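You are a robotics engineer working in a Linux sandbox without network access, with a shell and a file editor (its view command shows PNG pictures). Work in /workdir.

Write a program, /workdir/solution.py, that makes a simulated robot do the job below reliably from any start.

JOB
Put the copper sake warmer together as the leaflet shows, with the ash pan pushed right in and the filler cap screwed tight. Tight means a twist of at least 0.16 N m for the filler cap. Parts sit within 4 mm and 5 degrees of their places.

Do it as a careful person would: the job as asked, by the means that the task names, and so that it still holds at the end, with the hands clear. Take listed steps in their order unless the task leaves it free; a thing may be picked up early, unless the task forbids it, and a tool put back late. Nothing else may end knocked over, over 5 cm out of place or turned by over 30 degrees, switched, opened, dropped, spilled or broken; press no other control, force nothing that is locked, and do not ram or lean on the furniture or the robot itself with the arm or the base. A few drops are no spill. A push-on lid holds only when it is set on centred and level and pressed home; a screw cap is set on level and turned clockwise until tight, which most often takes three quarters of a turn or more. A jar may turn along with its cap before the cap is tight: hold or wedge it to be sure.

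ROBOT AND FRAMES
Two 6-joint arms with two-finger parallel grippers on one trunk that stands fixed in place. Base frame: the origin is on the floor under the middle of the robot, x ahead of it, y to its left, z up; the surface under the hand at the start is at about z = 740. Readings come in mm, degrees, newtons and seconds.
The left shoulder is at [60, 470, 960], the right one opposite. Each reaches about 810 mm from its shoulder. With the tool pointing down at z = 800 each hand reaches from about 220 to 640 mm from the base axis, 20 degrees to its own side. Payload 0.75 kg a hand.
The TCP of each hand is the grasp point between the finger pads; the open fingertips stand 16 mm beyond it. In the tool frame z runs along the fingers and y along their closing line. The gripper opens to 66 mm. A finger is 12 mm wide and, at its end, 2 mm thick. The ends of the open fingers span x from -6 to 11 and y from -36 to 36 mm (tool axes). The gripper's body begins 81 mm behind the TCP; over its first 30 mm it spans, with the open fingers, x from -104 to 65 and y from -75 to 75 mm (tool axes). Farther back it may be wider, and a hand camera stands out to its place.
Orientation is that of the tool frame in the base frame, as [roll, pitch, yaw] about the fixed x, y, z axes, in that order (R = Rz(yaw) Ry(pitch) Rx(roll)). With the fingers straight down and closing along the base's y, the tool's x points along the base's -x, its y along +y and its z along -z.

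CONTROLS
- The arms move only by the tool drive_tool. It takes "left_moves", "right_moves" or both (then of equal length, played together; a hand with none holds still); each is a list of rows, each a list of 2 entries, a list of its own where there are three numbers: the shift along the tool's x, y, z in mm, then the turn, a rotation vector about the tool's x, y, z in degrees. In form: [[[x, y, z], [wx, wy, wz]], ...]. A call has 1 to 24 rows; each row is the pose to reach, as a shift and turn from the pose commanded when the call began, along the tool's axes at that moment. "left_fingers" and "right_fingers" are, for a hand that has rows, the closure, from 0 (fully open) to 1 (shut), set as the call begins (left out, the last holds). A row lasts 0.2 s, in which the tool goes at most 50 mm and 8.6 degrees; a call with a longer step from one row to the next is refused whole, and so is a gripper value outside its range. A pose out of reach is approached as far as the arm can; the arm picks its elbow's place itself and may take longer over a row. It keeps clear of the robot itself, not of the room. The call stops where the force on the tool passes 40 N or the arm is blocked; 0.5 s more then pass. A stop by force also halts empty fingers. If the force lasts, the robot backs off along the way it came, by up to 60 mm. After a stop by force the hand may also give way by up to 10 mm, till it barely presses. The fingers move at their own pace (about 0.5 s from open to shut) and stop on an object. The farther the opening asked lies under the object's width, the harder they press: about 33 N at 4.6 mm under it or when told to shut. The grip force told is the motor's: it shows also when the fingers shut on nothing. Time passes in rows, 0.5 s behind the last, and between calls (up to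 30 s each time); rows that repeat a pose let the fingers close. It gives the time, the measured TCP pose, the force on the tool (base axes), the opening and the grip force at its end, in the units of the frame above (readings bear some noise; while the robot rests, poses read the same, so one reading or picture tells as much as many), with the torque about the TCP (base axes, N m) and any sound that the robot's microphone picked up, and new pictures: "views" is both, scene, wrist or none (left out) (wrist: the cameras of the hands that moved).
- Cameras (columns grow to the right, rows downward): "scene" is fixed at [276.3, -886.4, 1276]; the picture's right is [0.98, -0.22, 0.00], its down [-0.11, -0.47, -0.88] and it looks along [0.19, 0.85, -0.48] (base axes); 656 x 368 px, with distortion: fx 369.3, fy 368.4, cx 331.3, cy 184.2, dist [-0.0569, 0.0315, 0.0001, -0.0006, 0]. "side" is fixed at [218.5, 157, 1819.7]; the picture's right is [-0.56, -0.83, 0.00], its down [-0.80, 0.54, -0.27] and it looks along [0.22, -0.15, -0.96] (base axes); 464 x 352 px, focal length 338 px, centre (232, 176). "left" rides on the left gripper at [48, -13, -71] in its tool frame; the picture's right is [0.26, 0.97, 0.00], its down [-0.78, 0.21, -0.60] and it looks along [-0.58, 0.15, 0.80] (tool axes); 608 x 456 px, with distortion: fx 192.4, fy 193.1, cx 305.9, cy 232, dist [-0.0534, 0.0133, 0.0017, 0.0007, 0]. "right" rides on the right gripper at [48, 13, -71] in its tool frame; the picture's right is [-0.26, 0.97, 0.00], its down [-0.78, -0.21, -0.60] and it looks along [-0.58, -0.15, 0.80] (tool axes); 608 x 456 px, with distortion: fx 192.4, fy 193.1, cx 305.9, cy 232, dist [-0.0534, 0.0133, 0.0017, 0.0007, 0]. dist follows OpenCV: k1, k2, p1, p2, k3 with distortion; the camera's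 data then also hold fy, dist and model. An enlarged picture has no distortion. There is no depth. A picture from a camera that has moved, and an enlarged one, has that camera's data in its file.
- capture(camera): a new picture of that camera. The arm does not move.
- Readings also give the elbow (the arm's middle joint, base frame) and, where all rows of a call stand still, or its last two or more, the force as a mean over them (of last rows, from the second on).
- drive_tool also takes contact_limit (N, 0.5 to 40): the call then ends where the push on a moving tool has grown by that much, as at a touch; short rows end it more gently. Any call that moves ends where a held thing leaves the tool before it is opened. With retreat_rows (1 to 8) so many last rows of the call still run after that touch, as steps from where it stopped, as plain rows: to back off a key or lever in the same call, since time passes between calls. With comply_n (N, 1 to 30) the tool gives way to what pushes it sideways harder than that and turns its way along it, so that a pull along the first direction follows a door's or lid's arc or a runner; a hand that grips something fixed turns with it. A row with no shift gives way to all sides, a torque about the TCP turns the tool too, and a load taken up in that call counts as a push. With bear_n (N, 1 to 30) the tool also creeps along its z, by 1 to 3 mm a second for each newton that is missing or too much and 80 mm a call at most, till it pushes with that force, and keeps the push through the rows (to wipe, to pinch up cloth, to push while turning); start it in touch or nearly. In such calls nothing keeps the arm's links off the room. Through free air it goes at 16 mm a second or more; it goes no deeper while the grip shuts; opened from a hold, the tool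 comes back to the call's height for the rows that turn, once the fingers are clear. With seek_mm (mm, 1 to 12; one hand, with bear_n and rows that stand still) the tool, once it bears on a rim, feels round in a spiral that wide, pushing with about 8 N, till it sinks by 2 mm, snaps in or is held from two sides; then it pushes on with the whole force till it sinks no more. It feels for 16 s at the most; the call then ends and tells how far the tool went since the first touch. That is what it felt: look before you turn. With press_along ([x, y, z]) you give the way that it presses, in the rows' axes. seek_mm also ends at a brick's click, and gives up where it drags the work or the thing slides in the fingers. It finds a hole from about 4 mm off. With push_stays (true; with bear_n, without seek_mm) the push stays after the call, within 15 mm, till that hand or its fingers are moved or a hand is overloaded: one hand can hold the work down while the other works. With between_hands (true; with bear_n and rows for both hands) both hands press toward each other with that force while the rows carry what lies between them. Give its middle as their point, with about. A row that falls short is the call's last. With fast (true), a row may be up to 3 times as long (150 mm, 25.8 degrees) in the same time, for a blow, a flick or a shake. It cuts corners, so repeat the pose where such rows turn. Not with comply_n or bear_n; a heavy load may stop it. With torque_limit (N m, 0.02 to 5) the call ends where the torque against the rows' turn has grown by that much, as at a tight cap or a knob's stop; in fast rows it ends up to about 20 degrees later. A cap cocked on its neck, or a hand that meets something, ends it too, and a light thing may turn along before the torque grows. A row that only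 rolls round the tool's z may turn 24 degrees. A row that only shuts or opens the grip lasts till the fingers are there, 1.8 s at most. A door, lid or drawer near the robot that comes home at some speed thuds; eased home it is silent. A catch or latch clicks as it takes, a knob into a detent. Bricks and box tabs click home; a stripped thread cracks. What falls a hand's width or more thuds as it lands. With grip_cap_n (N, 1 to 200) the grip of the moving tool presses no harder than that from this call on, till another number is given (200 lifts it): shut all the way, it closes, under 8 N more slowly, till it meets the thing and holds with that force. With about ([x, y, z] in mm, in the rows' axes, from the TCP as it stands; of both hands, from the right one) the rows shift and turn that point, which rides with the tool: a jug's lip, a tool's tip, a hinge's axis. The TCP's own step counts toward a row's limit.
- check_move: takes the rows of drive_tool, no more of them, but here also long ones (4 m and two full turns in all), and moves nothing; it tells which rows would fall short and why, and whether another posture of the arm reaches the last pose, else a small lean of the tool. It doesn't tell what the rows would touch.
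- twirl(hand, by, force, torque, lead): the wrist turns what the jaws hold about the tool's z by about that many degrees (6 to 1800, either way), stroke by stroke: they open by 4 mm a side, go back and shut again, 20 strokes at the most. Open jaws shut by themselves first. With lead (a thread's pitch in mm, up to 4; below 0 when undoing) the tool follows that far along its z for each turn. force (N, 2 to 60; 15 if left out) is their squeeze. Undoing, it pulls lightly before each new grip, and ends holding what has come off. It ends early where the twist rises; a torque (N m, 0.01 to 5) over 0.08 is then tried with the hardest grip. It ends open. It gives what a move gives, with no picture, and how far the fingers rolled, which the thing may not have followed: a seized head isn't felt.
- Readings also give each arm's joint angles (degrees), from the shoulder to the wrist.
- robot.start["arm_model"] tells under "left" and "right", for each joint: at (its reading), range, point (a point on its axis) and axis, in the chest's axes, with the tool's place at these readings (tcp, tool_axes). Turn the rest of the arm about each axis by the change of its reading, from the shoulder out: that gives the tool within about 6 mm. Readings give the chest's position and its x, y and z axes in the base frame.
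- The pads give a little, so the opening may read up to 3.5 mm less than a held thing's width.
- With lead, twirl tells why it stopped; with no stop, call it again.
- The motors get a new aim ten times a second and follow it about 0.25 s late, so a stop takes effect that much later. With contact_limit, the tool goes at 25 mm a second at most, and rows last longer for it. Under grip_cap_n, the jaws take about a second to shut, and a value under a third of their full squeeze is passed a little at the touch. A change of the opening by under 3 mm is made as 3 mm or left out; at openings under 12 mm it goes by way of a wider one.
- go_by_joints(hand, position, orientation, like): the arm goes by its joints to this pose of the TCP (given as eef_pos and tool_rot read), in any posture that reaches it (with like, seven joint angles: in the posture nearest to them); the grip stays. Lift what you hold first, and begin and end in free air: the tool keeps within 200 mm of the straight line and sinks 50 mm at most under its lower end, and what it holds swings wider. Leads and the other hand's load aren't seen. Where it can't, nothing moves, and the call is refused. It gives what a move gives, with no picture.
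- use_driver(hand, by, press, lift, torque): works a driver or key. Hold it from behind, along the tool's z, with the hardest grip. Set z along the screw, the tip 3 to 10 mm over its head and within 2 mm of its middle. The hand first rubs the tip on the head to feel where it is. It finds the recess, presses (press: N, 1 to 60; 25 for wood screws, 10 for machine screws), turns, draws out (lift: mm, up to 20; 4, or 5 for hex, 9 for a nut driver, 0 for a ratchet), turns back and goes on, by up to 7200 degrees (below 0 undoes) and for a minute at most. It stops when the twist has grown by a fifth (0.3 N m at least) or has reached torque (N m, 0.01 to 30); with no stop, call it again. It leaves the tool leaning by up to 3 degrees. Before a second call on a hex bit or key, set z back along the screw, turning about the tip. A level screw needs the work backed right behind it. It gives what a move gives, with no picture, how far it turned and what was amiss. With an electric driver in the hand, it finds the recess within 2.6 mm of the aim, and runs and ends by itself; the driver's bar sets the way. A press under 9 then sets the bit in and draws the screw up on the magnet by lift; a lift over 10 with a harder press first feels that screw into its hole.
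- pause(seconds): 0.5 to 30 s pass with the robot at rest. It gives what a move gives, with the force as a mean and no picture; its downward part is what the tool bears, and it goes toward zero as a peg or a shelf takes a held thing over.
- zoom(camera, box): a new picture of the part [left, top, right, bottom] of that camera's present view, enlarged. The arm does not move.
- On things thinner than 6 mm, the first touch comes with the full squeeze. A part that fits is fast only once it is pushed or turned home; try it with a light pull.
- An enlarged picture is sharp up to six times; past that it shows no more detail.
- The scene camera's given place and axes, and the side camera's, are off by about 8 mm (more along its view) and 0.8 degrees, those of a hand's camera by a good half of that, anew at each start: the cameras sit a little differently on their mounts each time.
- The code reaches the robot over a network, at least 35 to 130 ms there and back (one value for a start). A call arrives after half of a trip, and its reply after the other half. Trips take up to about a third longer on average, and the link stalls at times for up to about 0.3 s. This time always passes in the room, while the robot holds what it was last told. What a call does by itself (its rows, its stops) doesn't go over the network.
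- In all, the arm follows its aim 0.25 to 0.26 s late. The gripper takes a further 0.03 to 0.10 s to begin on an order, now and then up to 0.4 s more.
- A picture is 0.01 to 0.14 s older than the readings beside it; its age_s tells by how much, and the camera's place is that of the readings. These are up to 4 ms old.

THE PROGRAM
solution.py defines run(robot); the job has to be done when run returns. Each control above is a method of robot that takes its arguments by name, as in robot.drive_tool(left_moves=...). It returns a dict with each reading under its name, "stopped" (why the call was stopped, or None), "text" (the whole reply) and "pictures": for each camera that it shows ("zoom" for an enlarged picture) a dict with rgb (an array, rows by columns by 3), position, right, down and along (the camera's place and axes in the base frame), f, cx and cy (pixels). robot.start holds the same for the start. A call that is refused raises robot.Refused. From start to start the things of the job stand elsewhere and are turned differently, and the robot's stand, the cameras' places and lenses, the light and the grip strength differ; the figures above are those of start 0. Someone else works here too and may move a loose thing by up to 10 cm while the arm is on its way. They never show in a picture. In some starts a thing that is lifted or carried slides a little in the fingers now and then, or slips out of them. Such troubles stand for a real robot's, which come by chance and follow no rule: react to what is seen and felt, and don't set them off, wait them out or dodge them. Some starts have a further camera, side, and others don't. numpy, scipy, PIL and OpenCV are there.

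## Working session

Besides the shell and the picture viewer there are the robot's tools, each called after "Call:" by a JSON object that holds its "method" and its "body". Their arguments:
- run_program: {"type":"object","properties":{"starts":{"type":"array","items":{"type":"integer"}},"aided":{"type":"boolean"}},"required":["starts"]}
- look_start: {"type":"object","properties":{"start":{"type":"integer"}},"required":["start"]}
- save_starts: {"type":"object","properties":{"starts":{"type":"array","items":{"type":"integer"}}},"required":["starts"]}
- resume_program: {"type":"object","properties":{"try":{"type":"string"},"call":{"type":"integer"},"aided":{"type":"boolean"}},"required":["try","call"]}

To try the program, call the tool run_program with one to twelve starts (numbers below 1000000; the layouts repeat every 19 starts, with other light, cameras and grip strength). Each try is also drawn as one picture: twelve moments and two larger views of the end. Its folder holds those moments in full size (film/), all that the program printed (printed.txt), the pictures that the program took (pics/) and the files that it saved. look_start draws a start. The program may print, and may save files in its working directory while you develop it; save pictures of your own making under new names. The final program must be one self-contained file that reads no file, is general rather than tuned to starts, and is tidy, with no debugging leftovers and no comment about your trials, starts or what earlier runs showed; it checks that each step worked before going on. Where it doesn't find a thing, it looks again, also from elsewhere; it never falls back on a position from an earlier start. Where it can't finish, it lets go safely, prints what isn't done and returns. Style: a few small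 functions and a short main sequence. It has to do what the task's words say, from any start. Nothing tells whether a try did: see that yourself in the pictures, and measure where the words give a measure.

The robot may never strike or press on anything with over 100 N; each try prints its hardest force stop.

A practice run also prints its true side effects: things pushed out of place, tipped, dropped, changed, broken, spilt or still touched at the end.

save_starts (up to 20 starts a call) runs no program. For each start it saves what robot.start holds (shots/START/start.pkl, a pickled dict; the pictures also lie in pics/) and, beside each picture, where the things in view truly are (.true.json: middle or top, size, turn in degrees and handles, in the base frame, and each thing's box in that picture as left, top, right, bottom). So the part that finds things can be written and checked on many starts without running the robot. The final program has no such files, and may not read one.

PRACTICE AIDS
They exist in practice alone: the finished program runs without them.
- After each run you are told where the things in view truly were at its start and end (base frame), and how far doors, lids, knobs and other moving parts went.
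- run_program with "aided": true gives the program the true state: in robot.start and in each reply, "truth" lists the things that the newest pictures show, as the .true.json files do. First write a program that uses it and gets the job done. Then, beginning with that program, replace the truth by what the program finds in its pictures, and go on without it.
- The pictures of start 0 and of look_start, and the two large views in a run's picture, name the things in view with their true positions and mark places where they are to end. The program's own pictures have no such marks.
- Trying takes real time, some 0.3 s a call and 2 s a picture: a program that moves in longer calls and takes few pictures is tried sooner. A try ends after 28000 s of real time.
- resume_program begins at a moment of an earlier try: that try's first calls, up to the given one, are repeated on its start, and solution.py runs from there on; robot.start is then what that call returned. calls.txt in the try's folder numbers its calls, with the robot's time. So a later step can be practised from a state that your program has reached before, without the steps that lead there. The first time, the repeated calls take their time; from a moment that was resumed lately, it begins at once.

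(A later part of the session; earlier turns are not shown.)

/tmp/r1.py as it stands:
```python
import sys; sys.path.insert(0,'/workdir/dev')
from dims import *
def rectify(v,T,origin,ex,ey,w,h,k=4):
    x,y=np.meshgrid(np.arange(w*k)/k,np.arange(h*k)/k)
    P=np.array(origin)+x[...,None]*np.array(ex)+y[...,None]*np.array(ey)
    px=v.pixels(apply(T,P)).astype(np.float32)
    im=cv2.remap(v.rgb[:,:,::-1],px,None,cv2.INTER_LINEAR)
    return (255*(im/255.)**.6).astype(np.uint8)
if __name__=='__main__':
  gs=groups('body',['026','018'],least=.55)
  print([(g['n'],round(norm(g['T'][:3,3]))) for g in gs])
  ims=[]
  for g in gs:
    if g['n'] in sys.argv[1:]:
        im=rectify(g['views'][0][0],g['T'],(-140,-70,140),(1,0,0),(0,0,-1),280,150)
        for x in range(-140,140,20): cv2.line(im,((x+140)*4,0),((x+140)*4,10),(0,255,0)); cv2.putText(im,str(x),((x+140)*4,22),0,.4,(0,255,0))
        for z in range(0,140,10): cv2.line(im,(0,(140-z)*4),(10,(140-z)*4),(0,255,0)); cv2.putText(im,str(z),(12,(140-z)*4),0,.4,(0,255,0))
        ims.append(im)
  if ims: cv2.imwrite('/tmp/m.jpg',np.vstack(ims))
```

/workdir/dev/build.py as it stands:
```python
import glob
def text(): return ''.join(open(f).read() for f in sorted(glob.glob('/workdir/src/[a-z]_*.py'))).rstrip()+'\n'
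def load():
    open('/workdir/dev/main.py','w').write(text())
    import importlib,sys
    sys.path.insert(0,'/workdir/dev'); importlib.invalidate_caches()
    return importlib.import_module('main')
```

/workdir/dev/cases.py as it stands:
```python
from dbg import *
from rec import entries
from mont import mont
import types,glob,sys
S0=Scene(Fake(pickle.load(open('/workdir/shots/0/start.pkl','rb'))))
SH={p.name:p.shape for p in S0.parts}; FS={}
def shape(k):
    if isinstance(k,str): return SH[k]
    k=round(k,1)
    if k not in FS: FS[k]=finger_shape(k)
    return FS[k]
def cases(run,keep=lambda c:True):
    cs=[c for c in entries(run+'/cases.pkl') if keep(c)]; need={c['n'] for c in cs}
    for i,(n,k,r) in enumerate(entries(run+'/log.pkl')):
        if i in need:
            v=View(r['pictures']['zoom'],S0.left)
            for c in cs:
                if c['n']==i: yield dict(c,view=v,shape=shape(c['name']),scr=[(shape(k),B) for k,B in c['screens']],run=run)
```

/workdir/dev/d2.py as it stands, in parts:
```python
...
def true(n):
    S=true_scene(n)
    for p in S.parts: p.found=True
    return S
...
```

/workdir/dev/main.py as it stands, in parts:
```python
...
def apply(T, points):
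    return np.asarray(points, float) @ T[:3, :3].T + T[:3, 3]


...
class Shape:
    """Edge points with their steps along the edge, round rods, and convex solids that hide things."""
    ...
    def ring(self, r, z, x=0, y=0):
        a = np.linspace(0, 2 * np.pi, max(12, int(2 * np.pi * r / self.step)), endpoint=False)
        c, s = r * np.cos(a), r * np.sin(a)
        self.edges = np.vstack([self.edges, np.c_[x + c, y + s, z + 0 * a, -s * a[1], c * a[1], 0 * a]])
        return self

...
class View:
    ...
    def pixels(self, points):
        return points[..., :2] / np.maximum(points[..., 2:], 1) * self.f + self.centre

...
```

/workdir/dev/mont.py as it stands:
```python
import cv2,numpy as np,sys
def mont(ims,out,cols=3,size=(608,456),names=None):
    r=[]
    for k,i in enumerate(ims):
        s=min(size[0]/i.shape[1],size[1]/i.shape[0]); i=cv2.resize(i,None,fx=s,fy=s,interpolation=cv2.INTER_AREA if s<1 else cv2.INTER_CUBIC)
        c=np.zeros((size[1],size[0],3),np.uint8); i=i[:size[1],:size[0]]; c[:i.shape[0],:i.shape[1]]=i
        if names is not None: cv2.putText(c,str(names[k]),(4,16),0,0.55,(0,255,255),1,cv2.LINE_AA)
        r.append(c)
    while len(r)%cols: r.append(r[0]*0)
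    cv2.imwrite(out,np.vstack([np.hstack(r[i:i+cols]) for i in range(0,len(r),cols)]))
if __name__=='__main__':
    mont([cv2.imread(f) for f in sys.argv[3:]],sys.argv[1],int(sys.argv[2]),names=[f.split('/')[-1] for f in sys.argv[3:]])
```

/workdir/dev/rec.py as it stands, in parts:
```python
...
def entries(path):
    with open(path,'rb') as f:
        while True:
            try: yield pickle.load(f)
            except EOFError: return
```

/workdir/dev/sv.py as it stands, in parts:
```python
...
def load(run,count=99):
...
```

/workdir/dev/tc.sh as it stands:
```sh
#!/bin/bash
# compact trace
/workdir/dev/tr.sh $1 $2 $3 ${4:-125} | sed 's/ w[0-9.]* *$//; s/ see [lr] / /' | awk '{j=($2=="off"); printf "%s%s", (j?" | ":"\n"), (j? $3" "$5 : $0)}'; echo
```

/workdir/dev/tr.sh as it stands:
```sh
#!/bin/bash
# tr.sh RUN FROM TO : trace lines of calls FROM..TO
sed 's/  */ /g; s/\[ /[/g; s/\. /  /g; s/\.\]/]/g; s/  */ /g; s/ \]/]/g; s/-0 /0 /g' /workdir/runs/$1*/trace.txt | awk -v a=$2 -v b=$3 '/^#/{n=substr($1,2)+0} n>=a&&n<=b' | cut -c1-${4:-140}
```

```bash
cd /workdir; dev/tc.sh 033 507 640 | cut -c1-260; tail -3 runs/033_start9/trace.txt | cut -c1-1500
```

```text
#508 mv r [-168 -384 80] miss [-2 -0.7 -1 1.3 -0.7 0.1] F [8 0 3]
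#509 mv l [287 -114 -69] miss [0.1 3.2 -5.6 0.3 0.8 0.3] F [-9 3 1]
#510 mv l [0 -3 -40] miss [-0.7 -0.7 -1.2 0.3 0.1 -0.1] F [0 -1 5]
#511 thermometer 0.69 n188 [-0.2 0.3 0.6 0.1 0 0]
#511 seat left thermometer bath cover
#511 take left thermometer tilt35 hd70
#512 grip 50 -> 49.9
#513 mv l [0 0 48] miss [0.4 0.1 2.8 -0.1 -0.3 0.2] F [4 0 -6]
#514 mv l [23 4 -3] miss [-1.1 -1.6 -3.5 -0.1 0.3 -0.3] F [1 -2 4]
#515 mv l [1 2 -86] miss [0.6 1.1 0.2 0 0 0] F [1 0 5]
#516 thermometer 0.67 n193 [0 0.1 0.3 -0.1 0.2 -0]
#517 mv l [1 -1 -40] miss [1.1 0.6 0.1 0.1 0 0.5] F [1 -1 5]
#518 thermometer 0.71 n185 [-0.5 -0.3 0.6 0.1 0.1 0]
#519 mv l [9 -3 -15] miss [1.1 -0.7 2.2 0 -0.3 -0.2] F [-8 2 4]
#520 grip 0 -> 34.6
#521 mv l [0 0 60] miss [-0.6 0.2 -1.1 0 0.1 0.1] F [2 0 -8]
#522 thermometer 0.83 n182 [0.2 0.2 0.4 0.2 -0.2 0]
#522 carry thermometer
#523 mv l [0 0 134] miss [-1.7 0.6 2.5 0.1 0.2 -0.3] F [6 0 -5]
#524 mv l [-105 -210 -1] miss [1.2 -0.3 -3.9 0.6 -0.4 0.2] F [-10 8 -4]
#525 mv l [-106 -210 3] miss [0.3 -0.3 -3.2 0.6 -0.4 0.2] F [-10 17 -6]
#525 mv l [-210 -421 -2] miss [0.3 -0.3 -3.2 0.6 -0.4 0.2] F [-10 17 -6]
#526 mv l [0 0 -40] miss [1.2 1.3 -5.1 0.5 0.1 -0.4] F [5 -11 2]
#527 thermometer 0.73 n183 [-0.4 0 0 0.1 0.2 0]
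#527 bath cover 0.61 n236 [-0.4 -1.3 1.7 -1.6 0.4 0.3]
#527 line_up thermometer bath cover
#528 thermometer 0.81 n123 [0.1 -0.1 0.1 -0.1 -0.1 0]
#528 bath cover 0.66 n111 [0.1 -0.2 0.2 0 -0.1 -0.1] | 3.2 17.6
#529 mv l [0 -3 -11] miss [2 0.2 3.8 -0.4 0.1 0.4] F [-9 15 -4]
#530 thermometer 0.82 n141 [0 -0.1 -0.1 -0.1 0 0]
#530 bath cover 0.69 n106 [-0.1 -0.4 -0.1 0 0 -0.1] | 2.8 11.1
#531 mv l [-3 0 -7] miss [1.1 0.8 0.8 0.3 -0.1 0.6] F [11 -19 1]
#532 thermometer 0.82 n166 [0 0 0 0 0 0]
#532 bath cover 0.69 n99 [0.2 -0.1 -0.2 0 0 -0] | 2.5 5.2
#533 mv l [-2 -1 -3] miss [-0.8 -0.1 0.1 -0.2 0 0.1] F [11 -19 1]
#534 thermometer 0.80 n182 [0 0 0 0 0 -0]
#534 bath cover 0.77 n90 [-0.1 0.2 0.2 0 0 -0] | 0.5 2.7
#535 mv l [0 0 -7] miss [-1.4 0.1 1.8 0.3 -0.1 -0.4] F [0 0 8]
#536 thermometer 0.76 n180 [-0.5 -0.8 -0.1 -0.8 0.4 0]
#536 bath cover 0.81 n85 [0.1 0.2 -0.4 0 0 -0.1] | 2.0 -1.8
#537 mv l [1 0 7] miss [-1.4 -0.1 0.9 0.2 0 -0.7] F [11 -20 0]
#537 line_up thermometer bath cover
#538 thermometer 0.78 n172 [-0.1 -0.5 0.1 -0.3 0 0]
#538 bath cover 0.76 n96 [0 0.1 0.3 0 -0.1 0] | 1.2 5.7
#539 mv l [1 0 -3] miss [0.1 0.6 2 -0.3 0 0.4] F [10 -16 1]
#540 thermometer 0.76 n184 [0 -0.2 0 -0.1 0 0]
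#540 bath cover 0.72 n99 [0.1 -0.1 0 0 0 -0] | 0.9 4.9
#541 mv l [-1 0 -9] miss [0 0.5 1.8 0.2 -0.1 0.2] F [-4 5 6]
#542 thermometer 0.77 n180 [-0.4 -0.7 -0.1 -0.7 0.3 -0]
#542 bath cover 0.81 n91 [-0.2 0.2 -0.4 0 0 0.1] | 1.3 -1.7
#543 mv l [-1 -1 7] miss [0.5 0.4 0 0.2 -0.2 0] F [10 -18 -0]
#543 line_up thermometer bath cover
#544 thermometer 0.76 n177 [-0.2 -0.4 0.2 -0.2 0.1 -0]
#544 bath cover 0.73 n100 [0.1 -0.2 0.3 0 0 -0] | 1.0 5.1
#545 mv l [-1 1 -3] miss [0.2 -0.6 0.3 -0.1 -0.1 -0] F [11 -19 -1]
#546 thermometer 0.76 n184 [0 -0.3 0 -0.2 0.1 0]
#546 bath cover 0.74 n96 [0.1 0 0 0 0 0] | 0.9 3.0
#547 mv l [-1 0 -7] miss [-0.3 1.9 2.1 0.5 0.1 0] F [9 -16 3]
#548 thermometer 0.76 n180 [-0.3 -0.8 -0.1 -0.6 0.3 0]
#548 bath cover 0.75 n94 [0 0 -0.2 0 0.1 -0] | 3.0 -1.6
#549 mv l [0 -1 7] miss [-0.3 0.6 0.7 -0.1 0.1 -0.2] F [10 -19 -0]
#549 line_up thermometer bath cover
#550 thermometer 0.80 n173 [-0.1 -0.6 -0.1 -0.5 0.1 0]
#550 bath cover 0.76 n101 [0 0 0.2 0 0 0] | 0.7 5.3
#551 mv l [-1 0 -3] miss [0.5 1 1.4 0.2 0 0.1] F [10 -17 0]
#552 thermometer 0.78 n184 [0 -0.1 0 0 0 0]
#552 bath cover 0.72 n102 [0 0 0.1 0 0 -0] | 1.4 4.1
#553 mv l [-1 -1 -2] miss [0.6 -0.3 1.9 -0.4 -0.1 0.2] F [8 -16 -0]
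#554 thermometer 0.77 n179 [0 -0.1 0 0 0 0]
#554 bath cover 0.72 n103 [0.2 -0.1 -0.2 0 0 0] | 1.9 4.7
#555 mv l [-2 0 -2] miss [0.2 -0.4 2.2 -0.4 -0.1 0] F [10 -15 -1]
#556 thermometer 0.79 n179 [0 0 0 0 0 -0]
#556 bath cover 0.75 n102 [-0.1 0.1 0.1 0 0 -0] | 1.4 4.8
#557 mv l [-1 1 -2] miss [0.5 -1 2.7 -0.5 -0.2 -0.3] F [4 -7 -2]
#558 thermometer 0.79 n172 [0 -0.1 0 0 0 -0]
#558 bath cover 0.76 n104 [-0.1 -0.1 -0.1 0 -0.1 0] | 2.1 5.3
#559 mv l [-1 1 -3] miss [0.2 -1 2.4 -0.1 -0.4 -0.2] F [8 -15 -1]
#560 thermometer 0.80 n172 [0 0 0 0 0 0]
#560 bath cover 0.75 n104 [0.1 0.2 0.2 0 0 0] | 1.7 4.9
#561 mv l [-1 1 -2] miss [-1.1 1.1 -0.7 0.1 0 0.2] F [-2 4 -2]
#562 thermometer 0.79 n184 [0 0 0 0 0 0]
#562 bath cover 0.74 n95 [-0.2 -0.5 -0.5 0 0 -0] | 1.1 2.3
#563 mv l [0 -1 -6] miss [-0.2 0.9 2 0.3 0 -0] F [-4 7 8]
#564 thermometer 0.78 n182 [-0.6 -1.2 -0.1 -1.2 0.5 0]
#564 bath cover 0.80 n95 [0.1 0.6 0.2 0 0.1 -0] | 2.5 -1.9
#565 mv l [-1 0 7] miss [-0.5 0.7 -2.7 0.2 0.4 -0.1] F [10 -18 -0]
#565 line_up thermometer bath cover
#566 thermometer 0.79 n186 [-0.3 -1 0.1 -0.6 0.2 0]
#566 bath cover 0.74 n97 [0 0 0.1 0 -0.1 0] | 3.2 2.4
#567 mv l [1 -1 0] miss [-0.1 1.5 0.6 0.2 0.1 0.2] F [8 -13 -2]
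#568 thermometer 0.79 n186 [0 -0.3 0.1 -0.1 0 0]
#568 bath cover 0.73 n103 [0.4 -0.1 0.2 0.1 0.1 0] | 1.8 3.4
#569 mv l [-1 -1 -1] miss [0.1 -0.2 2.4 -0.3 -0.2 0.1] F [4 -8 1]
#570 thermometer 0.78 n179 [-0.1 -0.1 0.1 0 0 -0]
#570 bath cover 0.77 n108 [-0.5 0.1 -0.1 0 0 -0] | 1.6 4.9
#571 mv l [-1 1 -2] miss [-0.3 -0.6 2.5 -0.3 -0.2 0.1] F [2 -3 -0]
#572 thermometer 0.77 n179 [0 -0.1 0 0 0 0]
#572 bath cover 0.72 n107 [0 0 -0.1 0 0 0] | 1.5 5.0
#573 mv l [0 1 -2] miss [-0.9 -1.1 2.5 -0.2 -0.2 -0.4] F [2 -4 2]
#574 thermometer 0.76 n179 [0.1 -0.1 0 0 0 0]
#574 bath cover 0.75 n107 [-0.1 0.1 0.1 0 0 0] | 1.7 5.2
#575 mv l [0 1 -3] miss [1.7 0 2 -0.4 -0.4 0] F [0 1 1]
#576 thermometer 0.77 n169 [0 0 0 0 0 0]
#576 bath cover 0.70 n110 [0.1 -0.1 -0.1 0 0 -0] | 3.2 4.8
#577 mv l [-2 0 -2] miss [-0.6 1.5 -4 0.4 0.3 0.3] F [-5 9 -1]
#578 thermometer 0.80 n184 [0 0 0 0 0 -0]
#578 bath cover 0.72 n96 [0.1 -0.2 -0.1 0 0 0] | 1.9 -1.2
#579 mv l [0 -1 4] miss [-0.7 0.4 -3.1 0.1 0.3 -0.1] F [4 -8 -5]
#580 thermometer 0.81 n184 [0 0 0 0 0 -0]
#580 bath cover 0.79 n94 [-0.1 0.2 0.2 0 0 -0] | 0.8 -0.5
#581 mv l [-1 1 -4] miss [-0.1 1.7 -0.5 0.6 0.1 0.2] F [8 -14 -0]
#582 thermometer 0.78 n180 [0.3 0.3 0.1 0.3 -0.2 -0]
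#582 bath cover 0.74 n97 [-0.1 0.1 0.1 0 0.2 -0] | 2.1 -4.0
#583 mv l [-1 -2 -68] miss [0.5 0.5 0.2 0.5 -0.2 -0.5] F [2 -4 6]
#583 leave thermometer bath cover
#584 mv l [0 0 0] miss [0.6 -0.1 0.1 -0.1 -0.3 0] F [1 -2 5]
#585 grip 50 -> 50.6
#586 mv l [-18 14 37] miss [-0.2 -1 2.9 -0.3 -0.1 -0.3] F [7 -14 -4]
#587 thermometer 0.82 n118 [-1.9 3.6 -1 0.9 0 0]
#587 DONE the thermometer [-0.55 1.01 -0.72 0.85 -0.05 -0]
#587 CHECKPOINT 11
#587 screw_on
#587 take right filler cap tilt0 hd-255
#588 mv l [0 0 48] miss [-0.7 -1.4 0.4 0 0.1 -0.5] F [1 -2 -6]
#589 mv l [-46 262 35] miss [-1.7 1.6 1.8 -0.6 0 0.3] F [4 -4 -2]
#590 mv l [-44 261 33] miss [1.8 -0.9 -1.3 -1.1 -0.2 0.2] F [-6 -1 -4]
#590 mv l [-92 524 70] miss [1.8 -0.9 -1.3 -1.1 -0.2 0.2] F [-6 -1 -4]
#591 grip 50 -> 50.6
#592 mv r [13 156 -35] miss [1.5 -0.8 -0.7 -0.9 0.2 -0] F [-6 -4 -3]
#593 mv r [12 157 -34] miss [0.1 -0.4 -0.9 -0.4 -0.1 -0.2] F [-6 -8 -4]
#593 mv r [26 313 -69] miss [0.1 -0.4 -0.9 -0.4 -0.1 -0.2] F [-6 -8 -4]
#594 mv r [0 0 -158] miss [0.1 0.4 -1.3 -0.2 -0.1 0.3] F [2 3 4]
#595 filler cap 0.78 n132 [0 -0.1 0.2 0 0 0]
#596 mv r [1 1 -40] miss [0.9 0.9 1.3 0.2 0.3 0.1] F [-7 -7 4]
#597 filler cap 0.80 n132 [0.2 -0.1 0.3 0 0 0]
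#598 mv r [0 -1 -20] miss [1.6 0.5 1.2 0.4 -0.4 -0.1] F [2 2 4]
#599 mv r [-2 -1 -1] miss [0.1 -0.1 -0.7 0 0 -0.1] F [-6 -7 3]
#600 grip 0 -> 30.7
#601 mv r [0 0 60] miss [0.3 0.3 -1.4 -0.3 0 0.2] F [0 0 -7]
#602 filler cap 0.91 n107 [-0.5 1 0 0.1 0.4 0]
#602 carry filler cap
#603 mv r [0 0 142] miss [-0.6 -0.1 -0.2 0 0.1 -0] F [2 2 -7]
#604 mv r [108 9 0] miss [-2 -1.3 -0.2 0 0.3 -0.1] F [-12 -9 -4]
#605 mv r [2 1 -38] miss [-0.5 0.5 -0.5 0 -0.1 0] F [1 1 4]
#605 line_up filler cap body
#606 filler cap 0.86 n72 [0 0 0 0 0.1 0]
#606 body 0.91 n20 [-0.3 0.2 0.2 0 0 0] | 1.0 24.7
#607 mv r [1 0 -15] miss [-0.3 0.5 0.2 0 0 0] F [2 1 3]
#608 filler cap 0.86 n96 [0 0 0.1 0 0.1 0]
#608 body 0.89 n14 [-0.1 0.1 0.1 0 0 0] | 0.6 10.7
#609 mv r [0 0 -6] miss [0.6 0.1 -0.3 0 0.1 -0] F [1 1 4]
#610 filler cap 0.87 n107 [0 0 0 0 0 -0]
#610 body 0.87 n15 [0 -0.1 0 0 0 -0] | 0.8 4.1
#611 mv r [-1 0 -2] miss [0.7 -0.1 -0.6 0 0 0] F [2 1 4]
#612 filler cap 0.87 n107 [0 0 0 0 0 0]
#612 body 0.93 n17 [0.1 0.1 -0.1 0 0 -0] | 0.6 1.9
#613 mv r [-1 0 -10] miss [-0.1 -0.3 1.2 0 0.1 0.1] F [2 2 13] w30.7 [0 0 -3]
#614 leave filler cap body
#615 mv r [0 0 0] miss [0.1 0 0 0 0 -0.3] F [-4 -3 -0]
#616 grip 50 -> 50.2
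#617 mv r [1 0 45] miss [-0.5 -0.7 -2.9 -0.4 0 -0.1] F [1 1 -7]
#618 filler cap 0.87 n133 [0.5 1.5 3.8 0.3 0.1 0]
#618 DONE the filler cap [0.2 0.61 3.34 0.33 0.09 0]
#618 CHECKPOINT 12
#619 mv r [0 0 46] miss [0.9 -0.1 1.2 -0.2 -0.2 0.1] F [0 0 -6]
#620 mv r [-65 -159 34] miss [-0.8 -0.9 0.5 0.2 0 -0.2] F [9 7 1]
#621 mv r [-64 -158 34] miss [-0.8 0.9 0.4 0.9 -0.4 0.1] F [9 0 2]
#621 mv r [-129 -319 69] miss [-0.8 0.9 0.4 0.9 -0.4 0.1] F [9 0 2]
#620   mv r [ -65. -159.   34.] miss [-0.8 -0.9  0.5  0.2 -0.  -0.2] F [9. 7. 1.] w50.2  
#621   mv r [ -64. -158.   34.] miss [-0.8  0.9  0.4  0.9 -0.4  0.1] F [9. 0. 2.] w50.2  
#621   mv r [-129. -319.   69.] miss [-0.8  0.9  0.4  0.9 -0.4  0.1] F [9. 0. 2.] w50.2  
```

View /workdir/runs/033_start9/film.png

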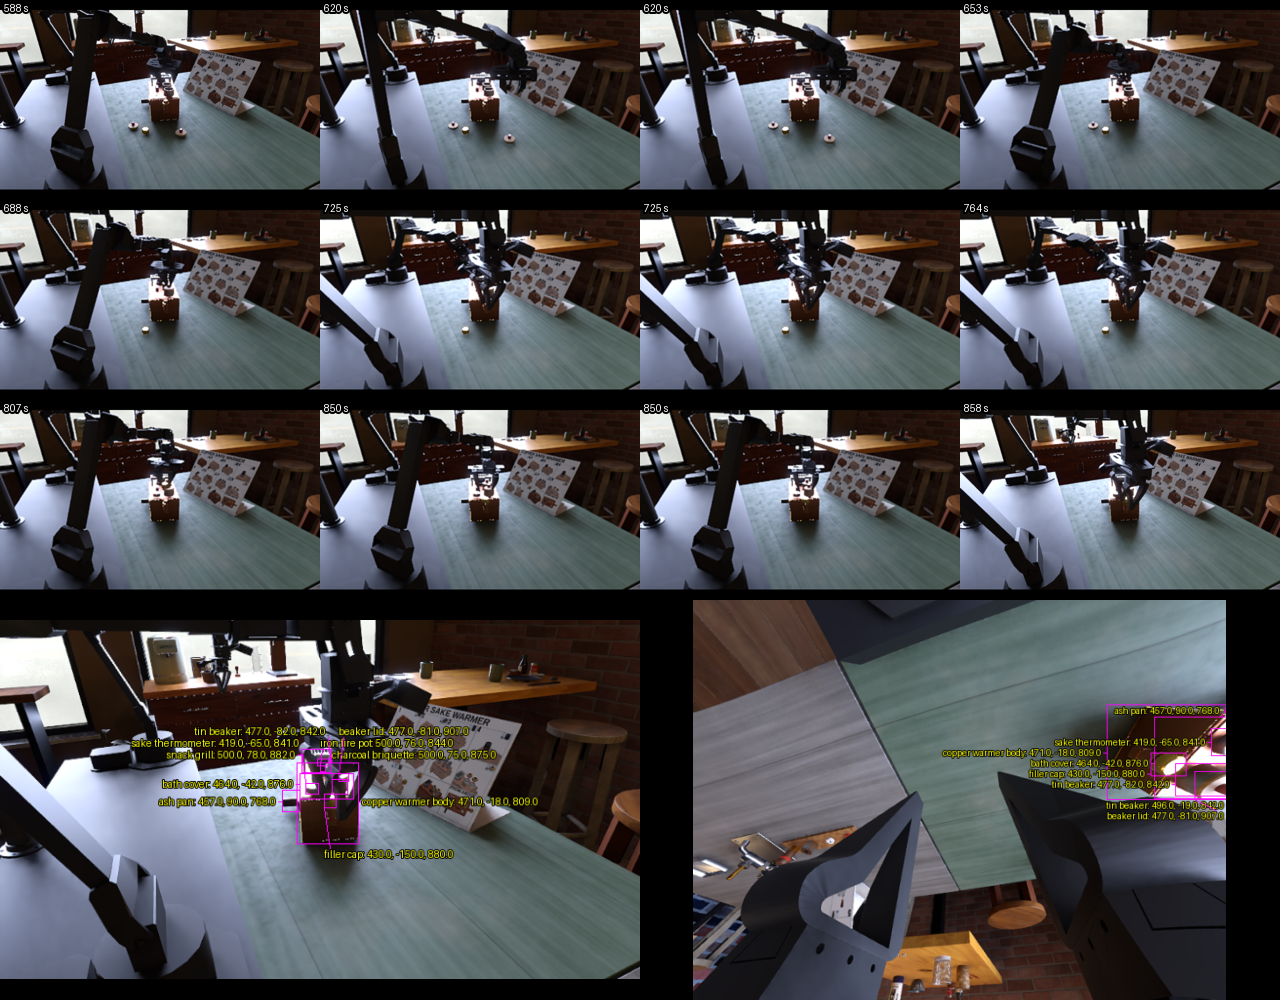

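```bash
cd /workdir; cat dev/rec.py | head -40; python - <<'EOF'
import sys; sys.path.insert(0,'dev')
import rec
for e in rec.entries('runs/033_start9/log.pkl'):
    if e[0]=='twirl': print(e[1], e[2]['text'], e[2]['stopped'], [k for k in e[2]])
EOF
cd runs/033_start9; python ../../dev/mont.py /tmp/m.jpg 3 ov/534.jpg ov/536.jpg ov/542.jpg ov/548.jpg ov/580.jpg ov/582.jpg; tail -22 calls.txt
```

```text
import pickle,time
class Recorder:
    """Passes calls on to the robot and keeps them."""
    def __init__(s,robot): s.robot=robot; s.start=robot.start; s.Refused=robot.Refused; s.n=0; s.file=open('log.pkl','wb'); s.put(('start',{},robot.start))
    def put(s,e): pickle.dump(e,s.file); s.file.flush()
    def __getattr__(s,name):
        if name.startswith('__'): raise AttributeError(name)
        def f(**k):
            r=getattr(s.robot,name)(**k); s.n+=1; s.last=r; s.put((name,k,r)); return r
        return f
def entries(path):
    with open(path,'rb') as f:
        while True:
            try: yield pickle.load(f)
            except EOFError: return
{'hand': 'right', 'by': 720, 'force': 15, 'torque': 0.24, 'lead': 2} clock: 845.5
left_eef_pos: [306.6, 468.2, 1048.8]
left_tool_rot: [-178.3, 2.1, 178.8]
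left_wrist_force: [-0.4, 0.2, -0.4]
left_wrist_torque: [-0.03, 0.0, 0.0]
left_width: 50.6
left_grasp_force: 0.1
left_joint angles: [-1.1, -22.6, 0.0, 114.8, 1.8, 85.9, -2.5]
left_elbow: [0.1, 468.9, 1260.0]
right_eef_pos: [431.5, -149.7, 891.8]
right_tool_rot: [179.1, 2.3, 77.6]
right_wrist_force: [-4.8, -5.3, -0.2]
right_wrist_torque: [0.13, -0.14, 0.05]
right_width: 31.4
right_grasp_force: 14.4
right_joint angles: [41.6, 32.0, 0.0, 75.8, -2.1, 73.6, 144.6]
right_elbow: [216.9, -330.9, 1182.9]
chest position: [-0.0, 0.0, 960.0]
chest axes: [[1.0, 0.0, -0.0001], [0.0, 1.0, 0.0], [0.0001, 0.0, 1.0]]
stops so far: 3, the hardest at 40 N
fingers rolled: 166.0
strokes: 5
stopped: the arm has no room for the strokes the arm has no room for the strokes ['stopped', 'text', 'clock', 'left_eef_pos', 'left_tool_rot', 'left_wrist_force', 'left_wrist_torque', 'left_width', 'left_grasp_force', 'left_joint angles', 'left_elbow', 'right_eef_pos', 'right_tool_rot', 'right_wrist_force', 'right_wrist_torque', 'right_width', 'right_grasp_force', 'right_joint angles', 'right_elbow', 'chest position', 'chest axes', 'stops so far', 'fingers rolled', 'strokes', 'pictures']
600 799.5 s drive_tool
601 801.4 s drive_tool
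602 801.5 s zoom
603 803.8 s drive_tool
604 807.0 s drive_tool
605 808.3 s drive_tool
606 808.4 s zoom
607 810.0 s drive_tool
608 810.1 s zoom
609 811.6 s drive_tool
610 811.6 s zoom
611 812.9 s drive_tool
612 812.9 s zoom
613 814.6 s drive_tool
614 845.5 s twirl
615 846.7 s drive_tool
616 848.2 s drive_tool
617 850.0 s drive_tool
618 850.0 s zoom
619 851.5 s drive_tool
620 854.9 s drive_tool
621 858.2 s drive_tool
```

View /tmp/m.jpg

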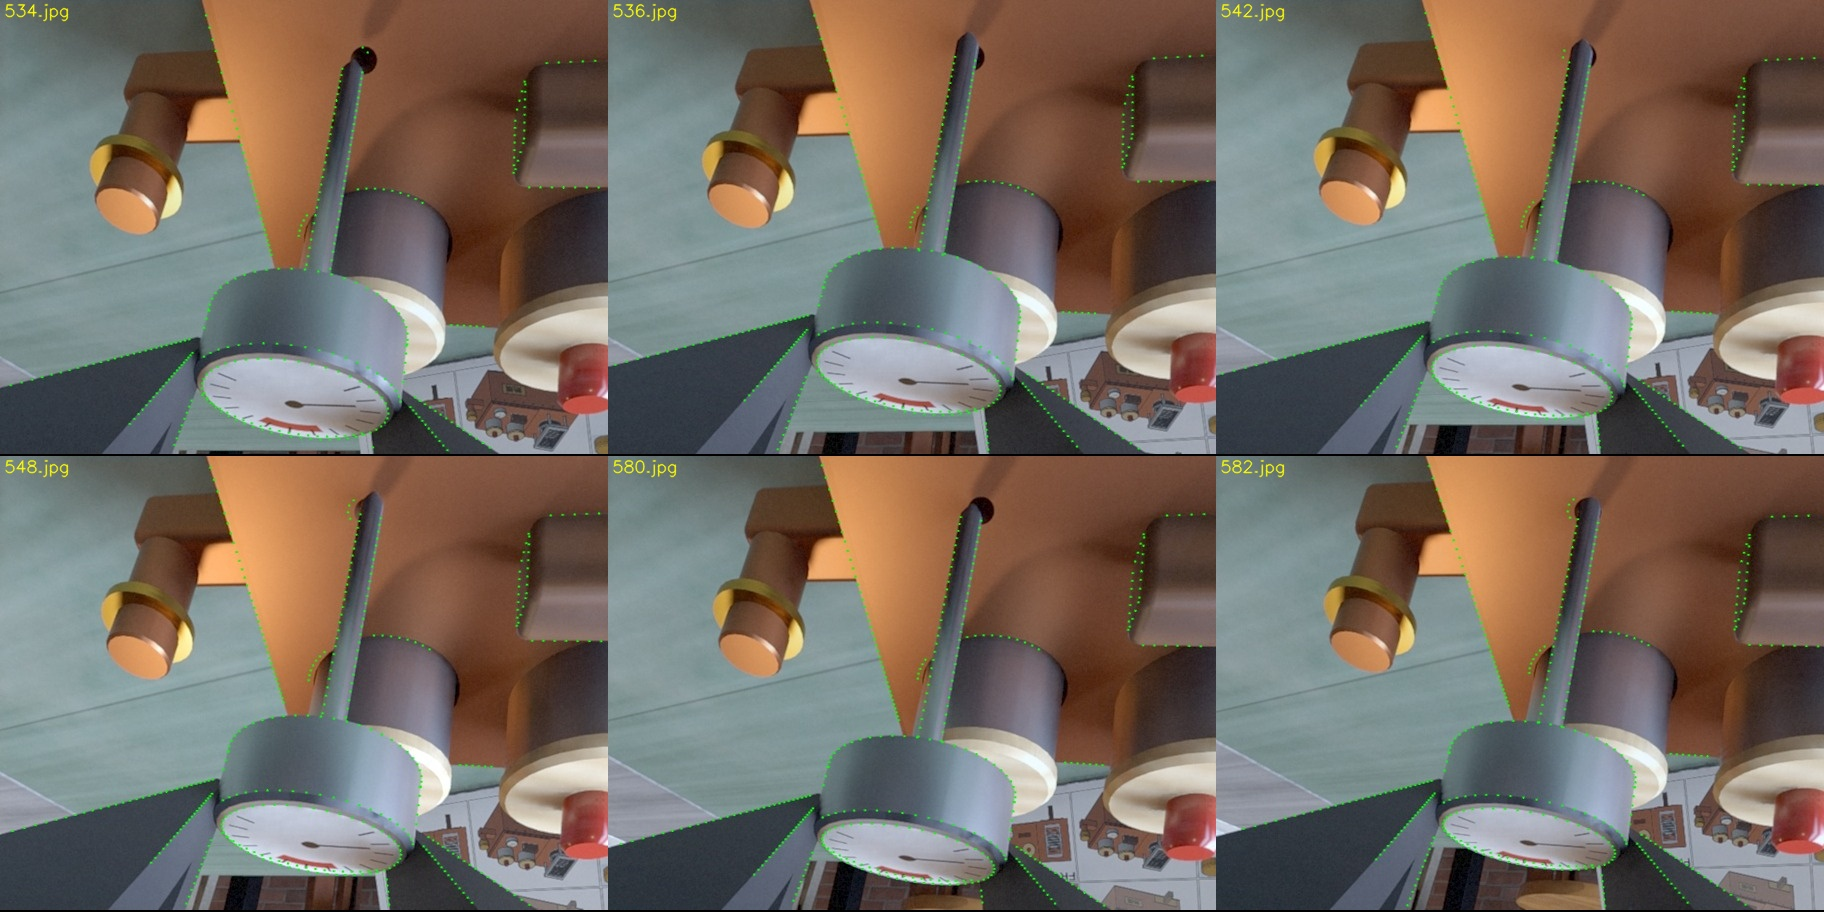

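```bash
cd /workdir; cat dev/dims.py; cat /tmp/p5.py; cat dev/dbg.py
```

```text
from cases import *
def refine(make,D,sd,groups,scales=(4,3,2,1.5,1,1,.8),verbose=True):
    """groups: list of dict(T=T_cam_obj, S=prior cov, views=[(view,screens,C)]). make(**D)."""
    keys=[k for k in D if sd.get(k,sd.get('*',0))>0]; D=dict(D); D0=dict(D); n=len(keys); N=n+6*len(groups)
    for g in groups: g['T0']=g['T']
    for sc in scales:
        H=np.zeros((N,N)); b=np.zeros(N); shares=[]
        shp=[make(**D)]+[make(**{**D,k:D[k]+1e-3}) for k in keys]
        for i,k in enumerate(keys): w=1/sd.get(k,sd.get('*'))**2; H[i,i]=w; b[i]=w*(D0[k]-D[k])
        for gi,g in enumerate(groups):
            sl=np.r_[np.arange(n),n+6*gi+np.arange(6)]; W=inv(g['S']); H[np.ix_(sl[n:],sl[n:])]+=W; b[sl[n:]]+=W@gap(g['T'],g['T0'])
            for v,screens,C in g['views']:
                T=C@g['T']; eye=inv(T)[:3,3]
                E=shp[0].outline(eye); ok=v.contains(apply(T,E[:,:3]))&~shp[0].hides(E[:,:3],eye,-.15)
                for s,back in screens: ok[ok]&=~s.hides(apply(back@T,E[ok,:3]),back[:3,3],.5)
                if ok.sum()<5: continue
                U,nr,wt,ch=v.linearise(E[ok],T); JD=[]
                s2=sc*max(0.7,0.25*v.f/np.median(apply(T,E[ok,:3])[:,2]))
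                for s in shp[1:]:
                    E2=s.outline(eye); JD.append(((v.pixels(apply(T,E2[ok,:3]))-U)*nr).sum(1)/1e-3 if len(E2)==len(E) else np.zeros(ok.sum()))
                J=np.c_[np.array(JD).T,np.einsum('ij,ijk->ik',nr,ch)]
                pl,st=edge_peaks(v,U,nr,int(2.5*s2)+2); near=st*np.exp(-.5*(pl/s2)**2); w=J.T*wt/(near.sum(1)+.25)/(3*s2**2)
                H[np.ix_(sl,sl)]+=w*near.sum(1)@J; b[sl]+=w@(near*pl).sum(1); shares.append((st*np.exp(-.5*(pl/1.4/s2*sc)**2)).max(1).mean())
        d=solve(H,b)
        for i,k in enumerate(keys): D[k]+=d[i]
        for gi,g in enumerate(groups): g['T']=g['T']@nudge(d[n+6*gi:n+6*gi+6])
    e=np.sqrt(np.diag(inv(H)))
    if verbose: print(' '.join(f'{k}={D[k]:.2f}({e[i]:.2f})' for i,k in enumerate(keys)),'share',np.mean(shares).round(3))
    return D
def groups(name,runs,keep=lambda c:True,least=.5,S=(2,2,2,1.5,1.5,1.5)):
    out=[]
    for run in sorted(sum((glob.glob('/workdir/runs/%s*'%a) for a in runs),[])):
        if os.path.exists(run+'/cases.pkl'):
            for c in cases(run,lambda c:c['name']==name and c['ok'] and c['share']>least and norm(c['T'][:3,3])<(400 if name=='body' else 230) and keep(c)):
                out.append(dict(T=c['T'],S=np.diag(S)**2.,views=[(c['view'],c['scr'],np.eye(4))],n='%s:%d'%(run.split('/')[-1][:3],c['n'])))
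    return out
def show(gs,shape,out='/tmp/m.jpg',cols=3,gain=.6):
    ims=[]
    for g in gs:
        v,scr,C=g['views'][0]; T=C@g['T']; im=(255*(v.rgb[:,:,::-1]/255.)**gain).astype(np.uint8); E=visible(v,shape,T,scr)
        for u in v.pixels(apply(T,E[:,:3])): cv2.circle(im,tuple((u*16).round().astype(int)),10,(0,255,0),-1,cv2.LINE_AA,4)
        ims.append(im)
    mont(ims,out,cols,names=[g['n'] for g in gs])
import os
import sys; sys.path.insert(0,'/workdir/dev'); sys.path.insert(0,'/tmp')
from dims import *
from r1 import rectify
def cover(w,l,z0,x0,x1,y0,y1,h,r,R,hx,hy,tr,tx,ty,zb):
    s=Shape().box(-w,w,-l,l,z0,10).rounded(x0,x1,y0,y1,zb,h,r)
    return s.ring(R,10,-hx,hy).ring(R,10,hx,hy).ring(tr,10,tx,ty)
gs=groups('bath cover',['030','031','032'],least=.5,S=(3,3,3,1.5,1.5,1.5)); print(len(gs))
gs=[g for g in gs if g['n'][:3]=='030' or int(g['n'][4:])%4<2]
D=dict(w=69,l=66.8,z0=7,x0=-43.6,x1=-1.4,y0=-35.8,y1=-21.8,h=33.8,r=2.5,R=24.8,hx=33,hy=23.9,tr=3,tx=36,ty=-37,zb=10)
sh=cover(**D); out=[]; o0=[]
for g in gs:
    v,scr,_=g['views'][0]; o0.append(best_fit(v,cover_shape(),g['T'],g['S'],scr)[1]); r=best_fit(v,sh,g['T'],g['S'],scr); g['T']=r[0]; out.append(r[1])
print(np.mean(o0).round(3),np.mean(out).round(3))
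D=refine(cover,D,{'*':.7,'hx':.2},gs,scales=(2,1.5,1,1,1,1))
print([g['n'] for g in gs])
gg=[gs[1],gs[-1],gs[-5],gs[-9]]
show(gg,cover(**D),cols=2)
ts=groups('thermometer',['032'],least=.5)
ims=[rectify(g['views'][0][0],g['T'],(-20,20,84),(1,0,0),(0,-1,0),40,40,8) for g in ts[:3]]
for g in (ts[2],):
    e=inv(g['T'])[:3,3]; a=unit(np.cross(UP,e*[1,1,0])); ims.append(rectify(g['views'][0][0],g['T'],-a*10+UP*15,a,-UP,20,20,16))
cv2.imwrite('/tmp/m2.jpg',np.hstack(ims))
import pickle,numpy as np,cv2
import build; M=build.load()
from main import *
np.set_printoptions(precision=2,suppress=True,linewidth=220)
KEY={'copper warmer body':'body','ash pan':'ash pan','iron fire pot':'fire pot','charcoal briquette':'briquette','snack grill':'grill','bath cover':'bath cover','tin beaker':'beaker','beaker lid':'beaker lid','sake thermometer':'thermometer','filler cap':'filler cap'}
def tpose(t):
    T=pose([*t['centre'][:2],t['foot_top_z'][0]],[0,0,t['yaw']])
    return T@pose([-27.5,0,0]) if KEY[t['name']]=='body' else T
class Fake:
    def __init__(s,start): s.start=start
def overlay(S,view,things,k=1,gain=.6,text=''):
    im=(255*(view.rgb[:,:,::-1]/255.)**gain).astype(np.uint8); im=cv2.resize(im,None,fx=k,fy=k,interpolation=cv2.INTER_CUBIC)
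    for th in things:
        th,T,col=th if isinstance(th,tuple) else (th,inv(view.arm.camera.world)@th.world,(0,255,0))
        E=visible(view,th.shape,T,S.screens(view.arm,th))
        for u in (view.pixels(apply(T,E[:,:3]))+.5)*k-.5: cv2.circle(im,tuple((u*16).round().astype(int)),10,col,-1,cv2.LINE_AA,4)
    cv2.putText(im,text,(4,im.shape[0]-8),0,.55,(0,255,255),1,cv2.LINE_AA)
    return im
def undistorted(p,f=None):
    K=np.array([[p['f'],0,p['cx']],[0,p['fy'],p['cy']],[0,0,1]]); K2=K.copy(); K2[1,1]=p['f']
    return dict(p,rgb=cv2.undistort(p['rgb'],K,np.array(p['dist']),None,K2))
```

```bash
cd /workdir; cat dev/cases.py; python - <<'EOF'
import pickle,json,glob
for t in json.load(open(glob.glob('shots/0/*side*.true.json')[0] if glob.glob('shots/0/*side*.true.json') else glob.glob('shots/0/pics/*side*.true.json')[0])): print({k:v for k,v in t.items() if k!='box'})
EOF
cat > /tmp/q1.py <<'EOF'
import sys; sys.path.insert(0,'/workdir/dev')
from dims import *
C=list(cases('/workdir/runs/033_start9',lambda c:True))
by={}
for c in C: by.setdefault(c['n']+507,{})[c['name'] if isinstance(c['name'],str) else 'f']=c
ims=[]
for n in (527,530,534,536,542,548,580,582):
    d=by[n]; v=d['thermometer']['view']; Tt=d['thermometer']['T']; Tc=d['bath cover']['T']
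    tip=v.pixels(apply(Tt,[(0,0,0),(0,0,3),(0,0,10)])); hole=v.pixels(apply(Tc,Shape(.5).ring(3,10,*PROBE_HOLE).edges[:,:3]))
    c0=np.clip((hole.mean(0)+tip[0])/2-50,0,None).astype(int); k=4
    im=(255*(v.rgb[:,:,::-1]/255.)**.5).astype(np.uint8)[c0[1]:c0[1]+100,c0[0]:c0[0]+100]; im=cv2.resize(im,None,fx=k,fy=k,interpolation=cv2.INTER_CUBIC)
    for P,col in((tip,(0,0,255)),(hole,(0,255,0))):
        for u in (P-c0+.5)*k-.5: cv2.circle(im,tuple((u*16).round().astype(int)),24,col,-1,cv2.LINE_AA,4)
    ims.append(im); print(n,'eye in cover',inv(Tc)[:3,3].round(1),'tip in cover',(inv(Tc)@Tt)[:3,3].round(1),'tipdist',norm(Tt[:3,3]).round(1),'f',v.f)
mont(ims,'/tmp/m.jpg',4)
EOF
python /tmp/q1.py
```

```text
from dbg import *
from rec import entries
from mont import mont
import types,glob,sys
S0=Scene(Fake(pickle.load(open('/workdir/shots/0/start.pkl','rb'))))
SH={p.name:p.shape for p in S0.parts}; FS={}
def shape(k):
    if isinstance(k,str): return SH[k]
    k=round(k,1)
    if k not in FS: FS[k]=finger_shape(k)
    return FS[k]
def cases(run,keep=lambda c:True):
    cs=[c for c in entries(run+'/cases.pkl') if keep(c)]; need={c['n'] for c in cs}
    for i,(n,k,r) in enumerate(entries(run+'/log.pkl')):
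        if i in need:
            v=View(r['pictures']['zoom'],S0.left)
            for c in cs:
                if c['n']==i: yield dict(c,view=v,shape=shape(c['name']),scr=[(shape(k),B) for k,B in c['screens']],run=run)
527 eye in cover [  15.  -117.9  144.8] tip in cover [ 33.1 -36.   27.8] tipdist 144.0 f 303.8
530 eye in cover [  18.3 -113.8  139.9] tip in cover [ 36.  -34.5  21.1] tipdist 143.9 f 511.8
534 eye in cover [  18.6 -117.   131.3] tip in cover [ 36.5 -37.4  12.7] tipdist 144.0 f 509.5
536 eye in cover [  18.4 -117.6  127.3] tip in cover [ 35.3 -39.1   8.2] tipdist 143.6 f 505.1
542 eye in cover [  17.9 -117.6  125.5] tip in cover [ 34.8 -37.9   8.3] tipdist 142.8 f 496.0
548 eye in cover [  16.  -118.6  124.3] tip in cover [ 33.3 -38.6   8.4] tipdist 141.9 f 495.0
580 eye in cover [  17.3 -119.6  120.4] tip in cover [ 36.3 -37.3   9.5] tipdist 139.4 f 476.4
582 eye in cover [  15.9 -120.3  116.7] tip in cover [ 34.  -37.2   6. ] tipdist 139.5 f 473.7Traceback (most recent call last):
  File "<stdin>", line 2, in <module>
AttributeError: 'str' object has no attribute 'items'
```

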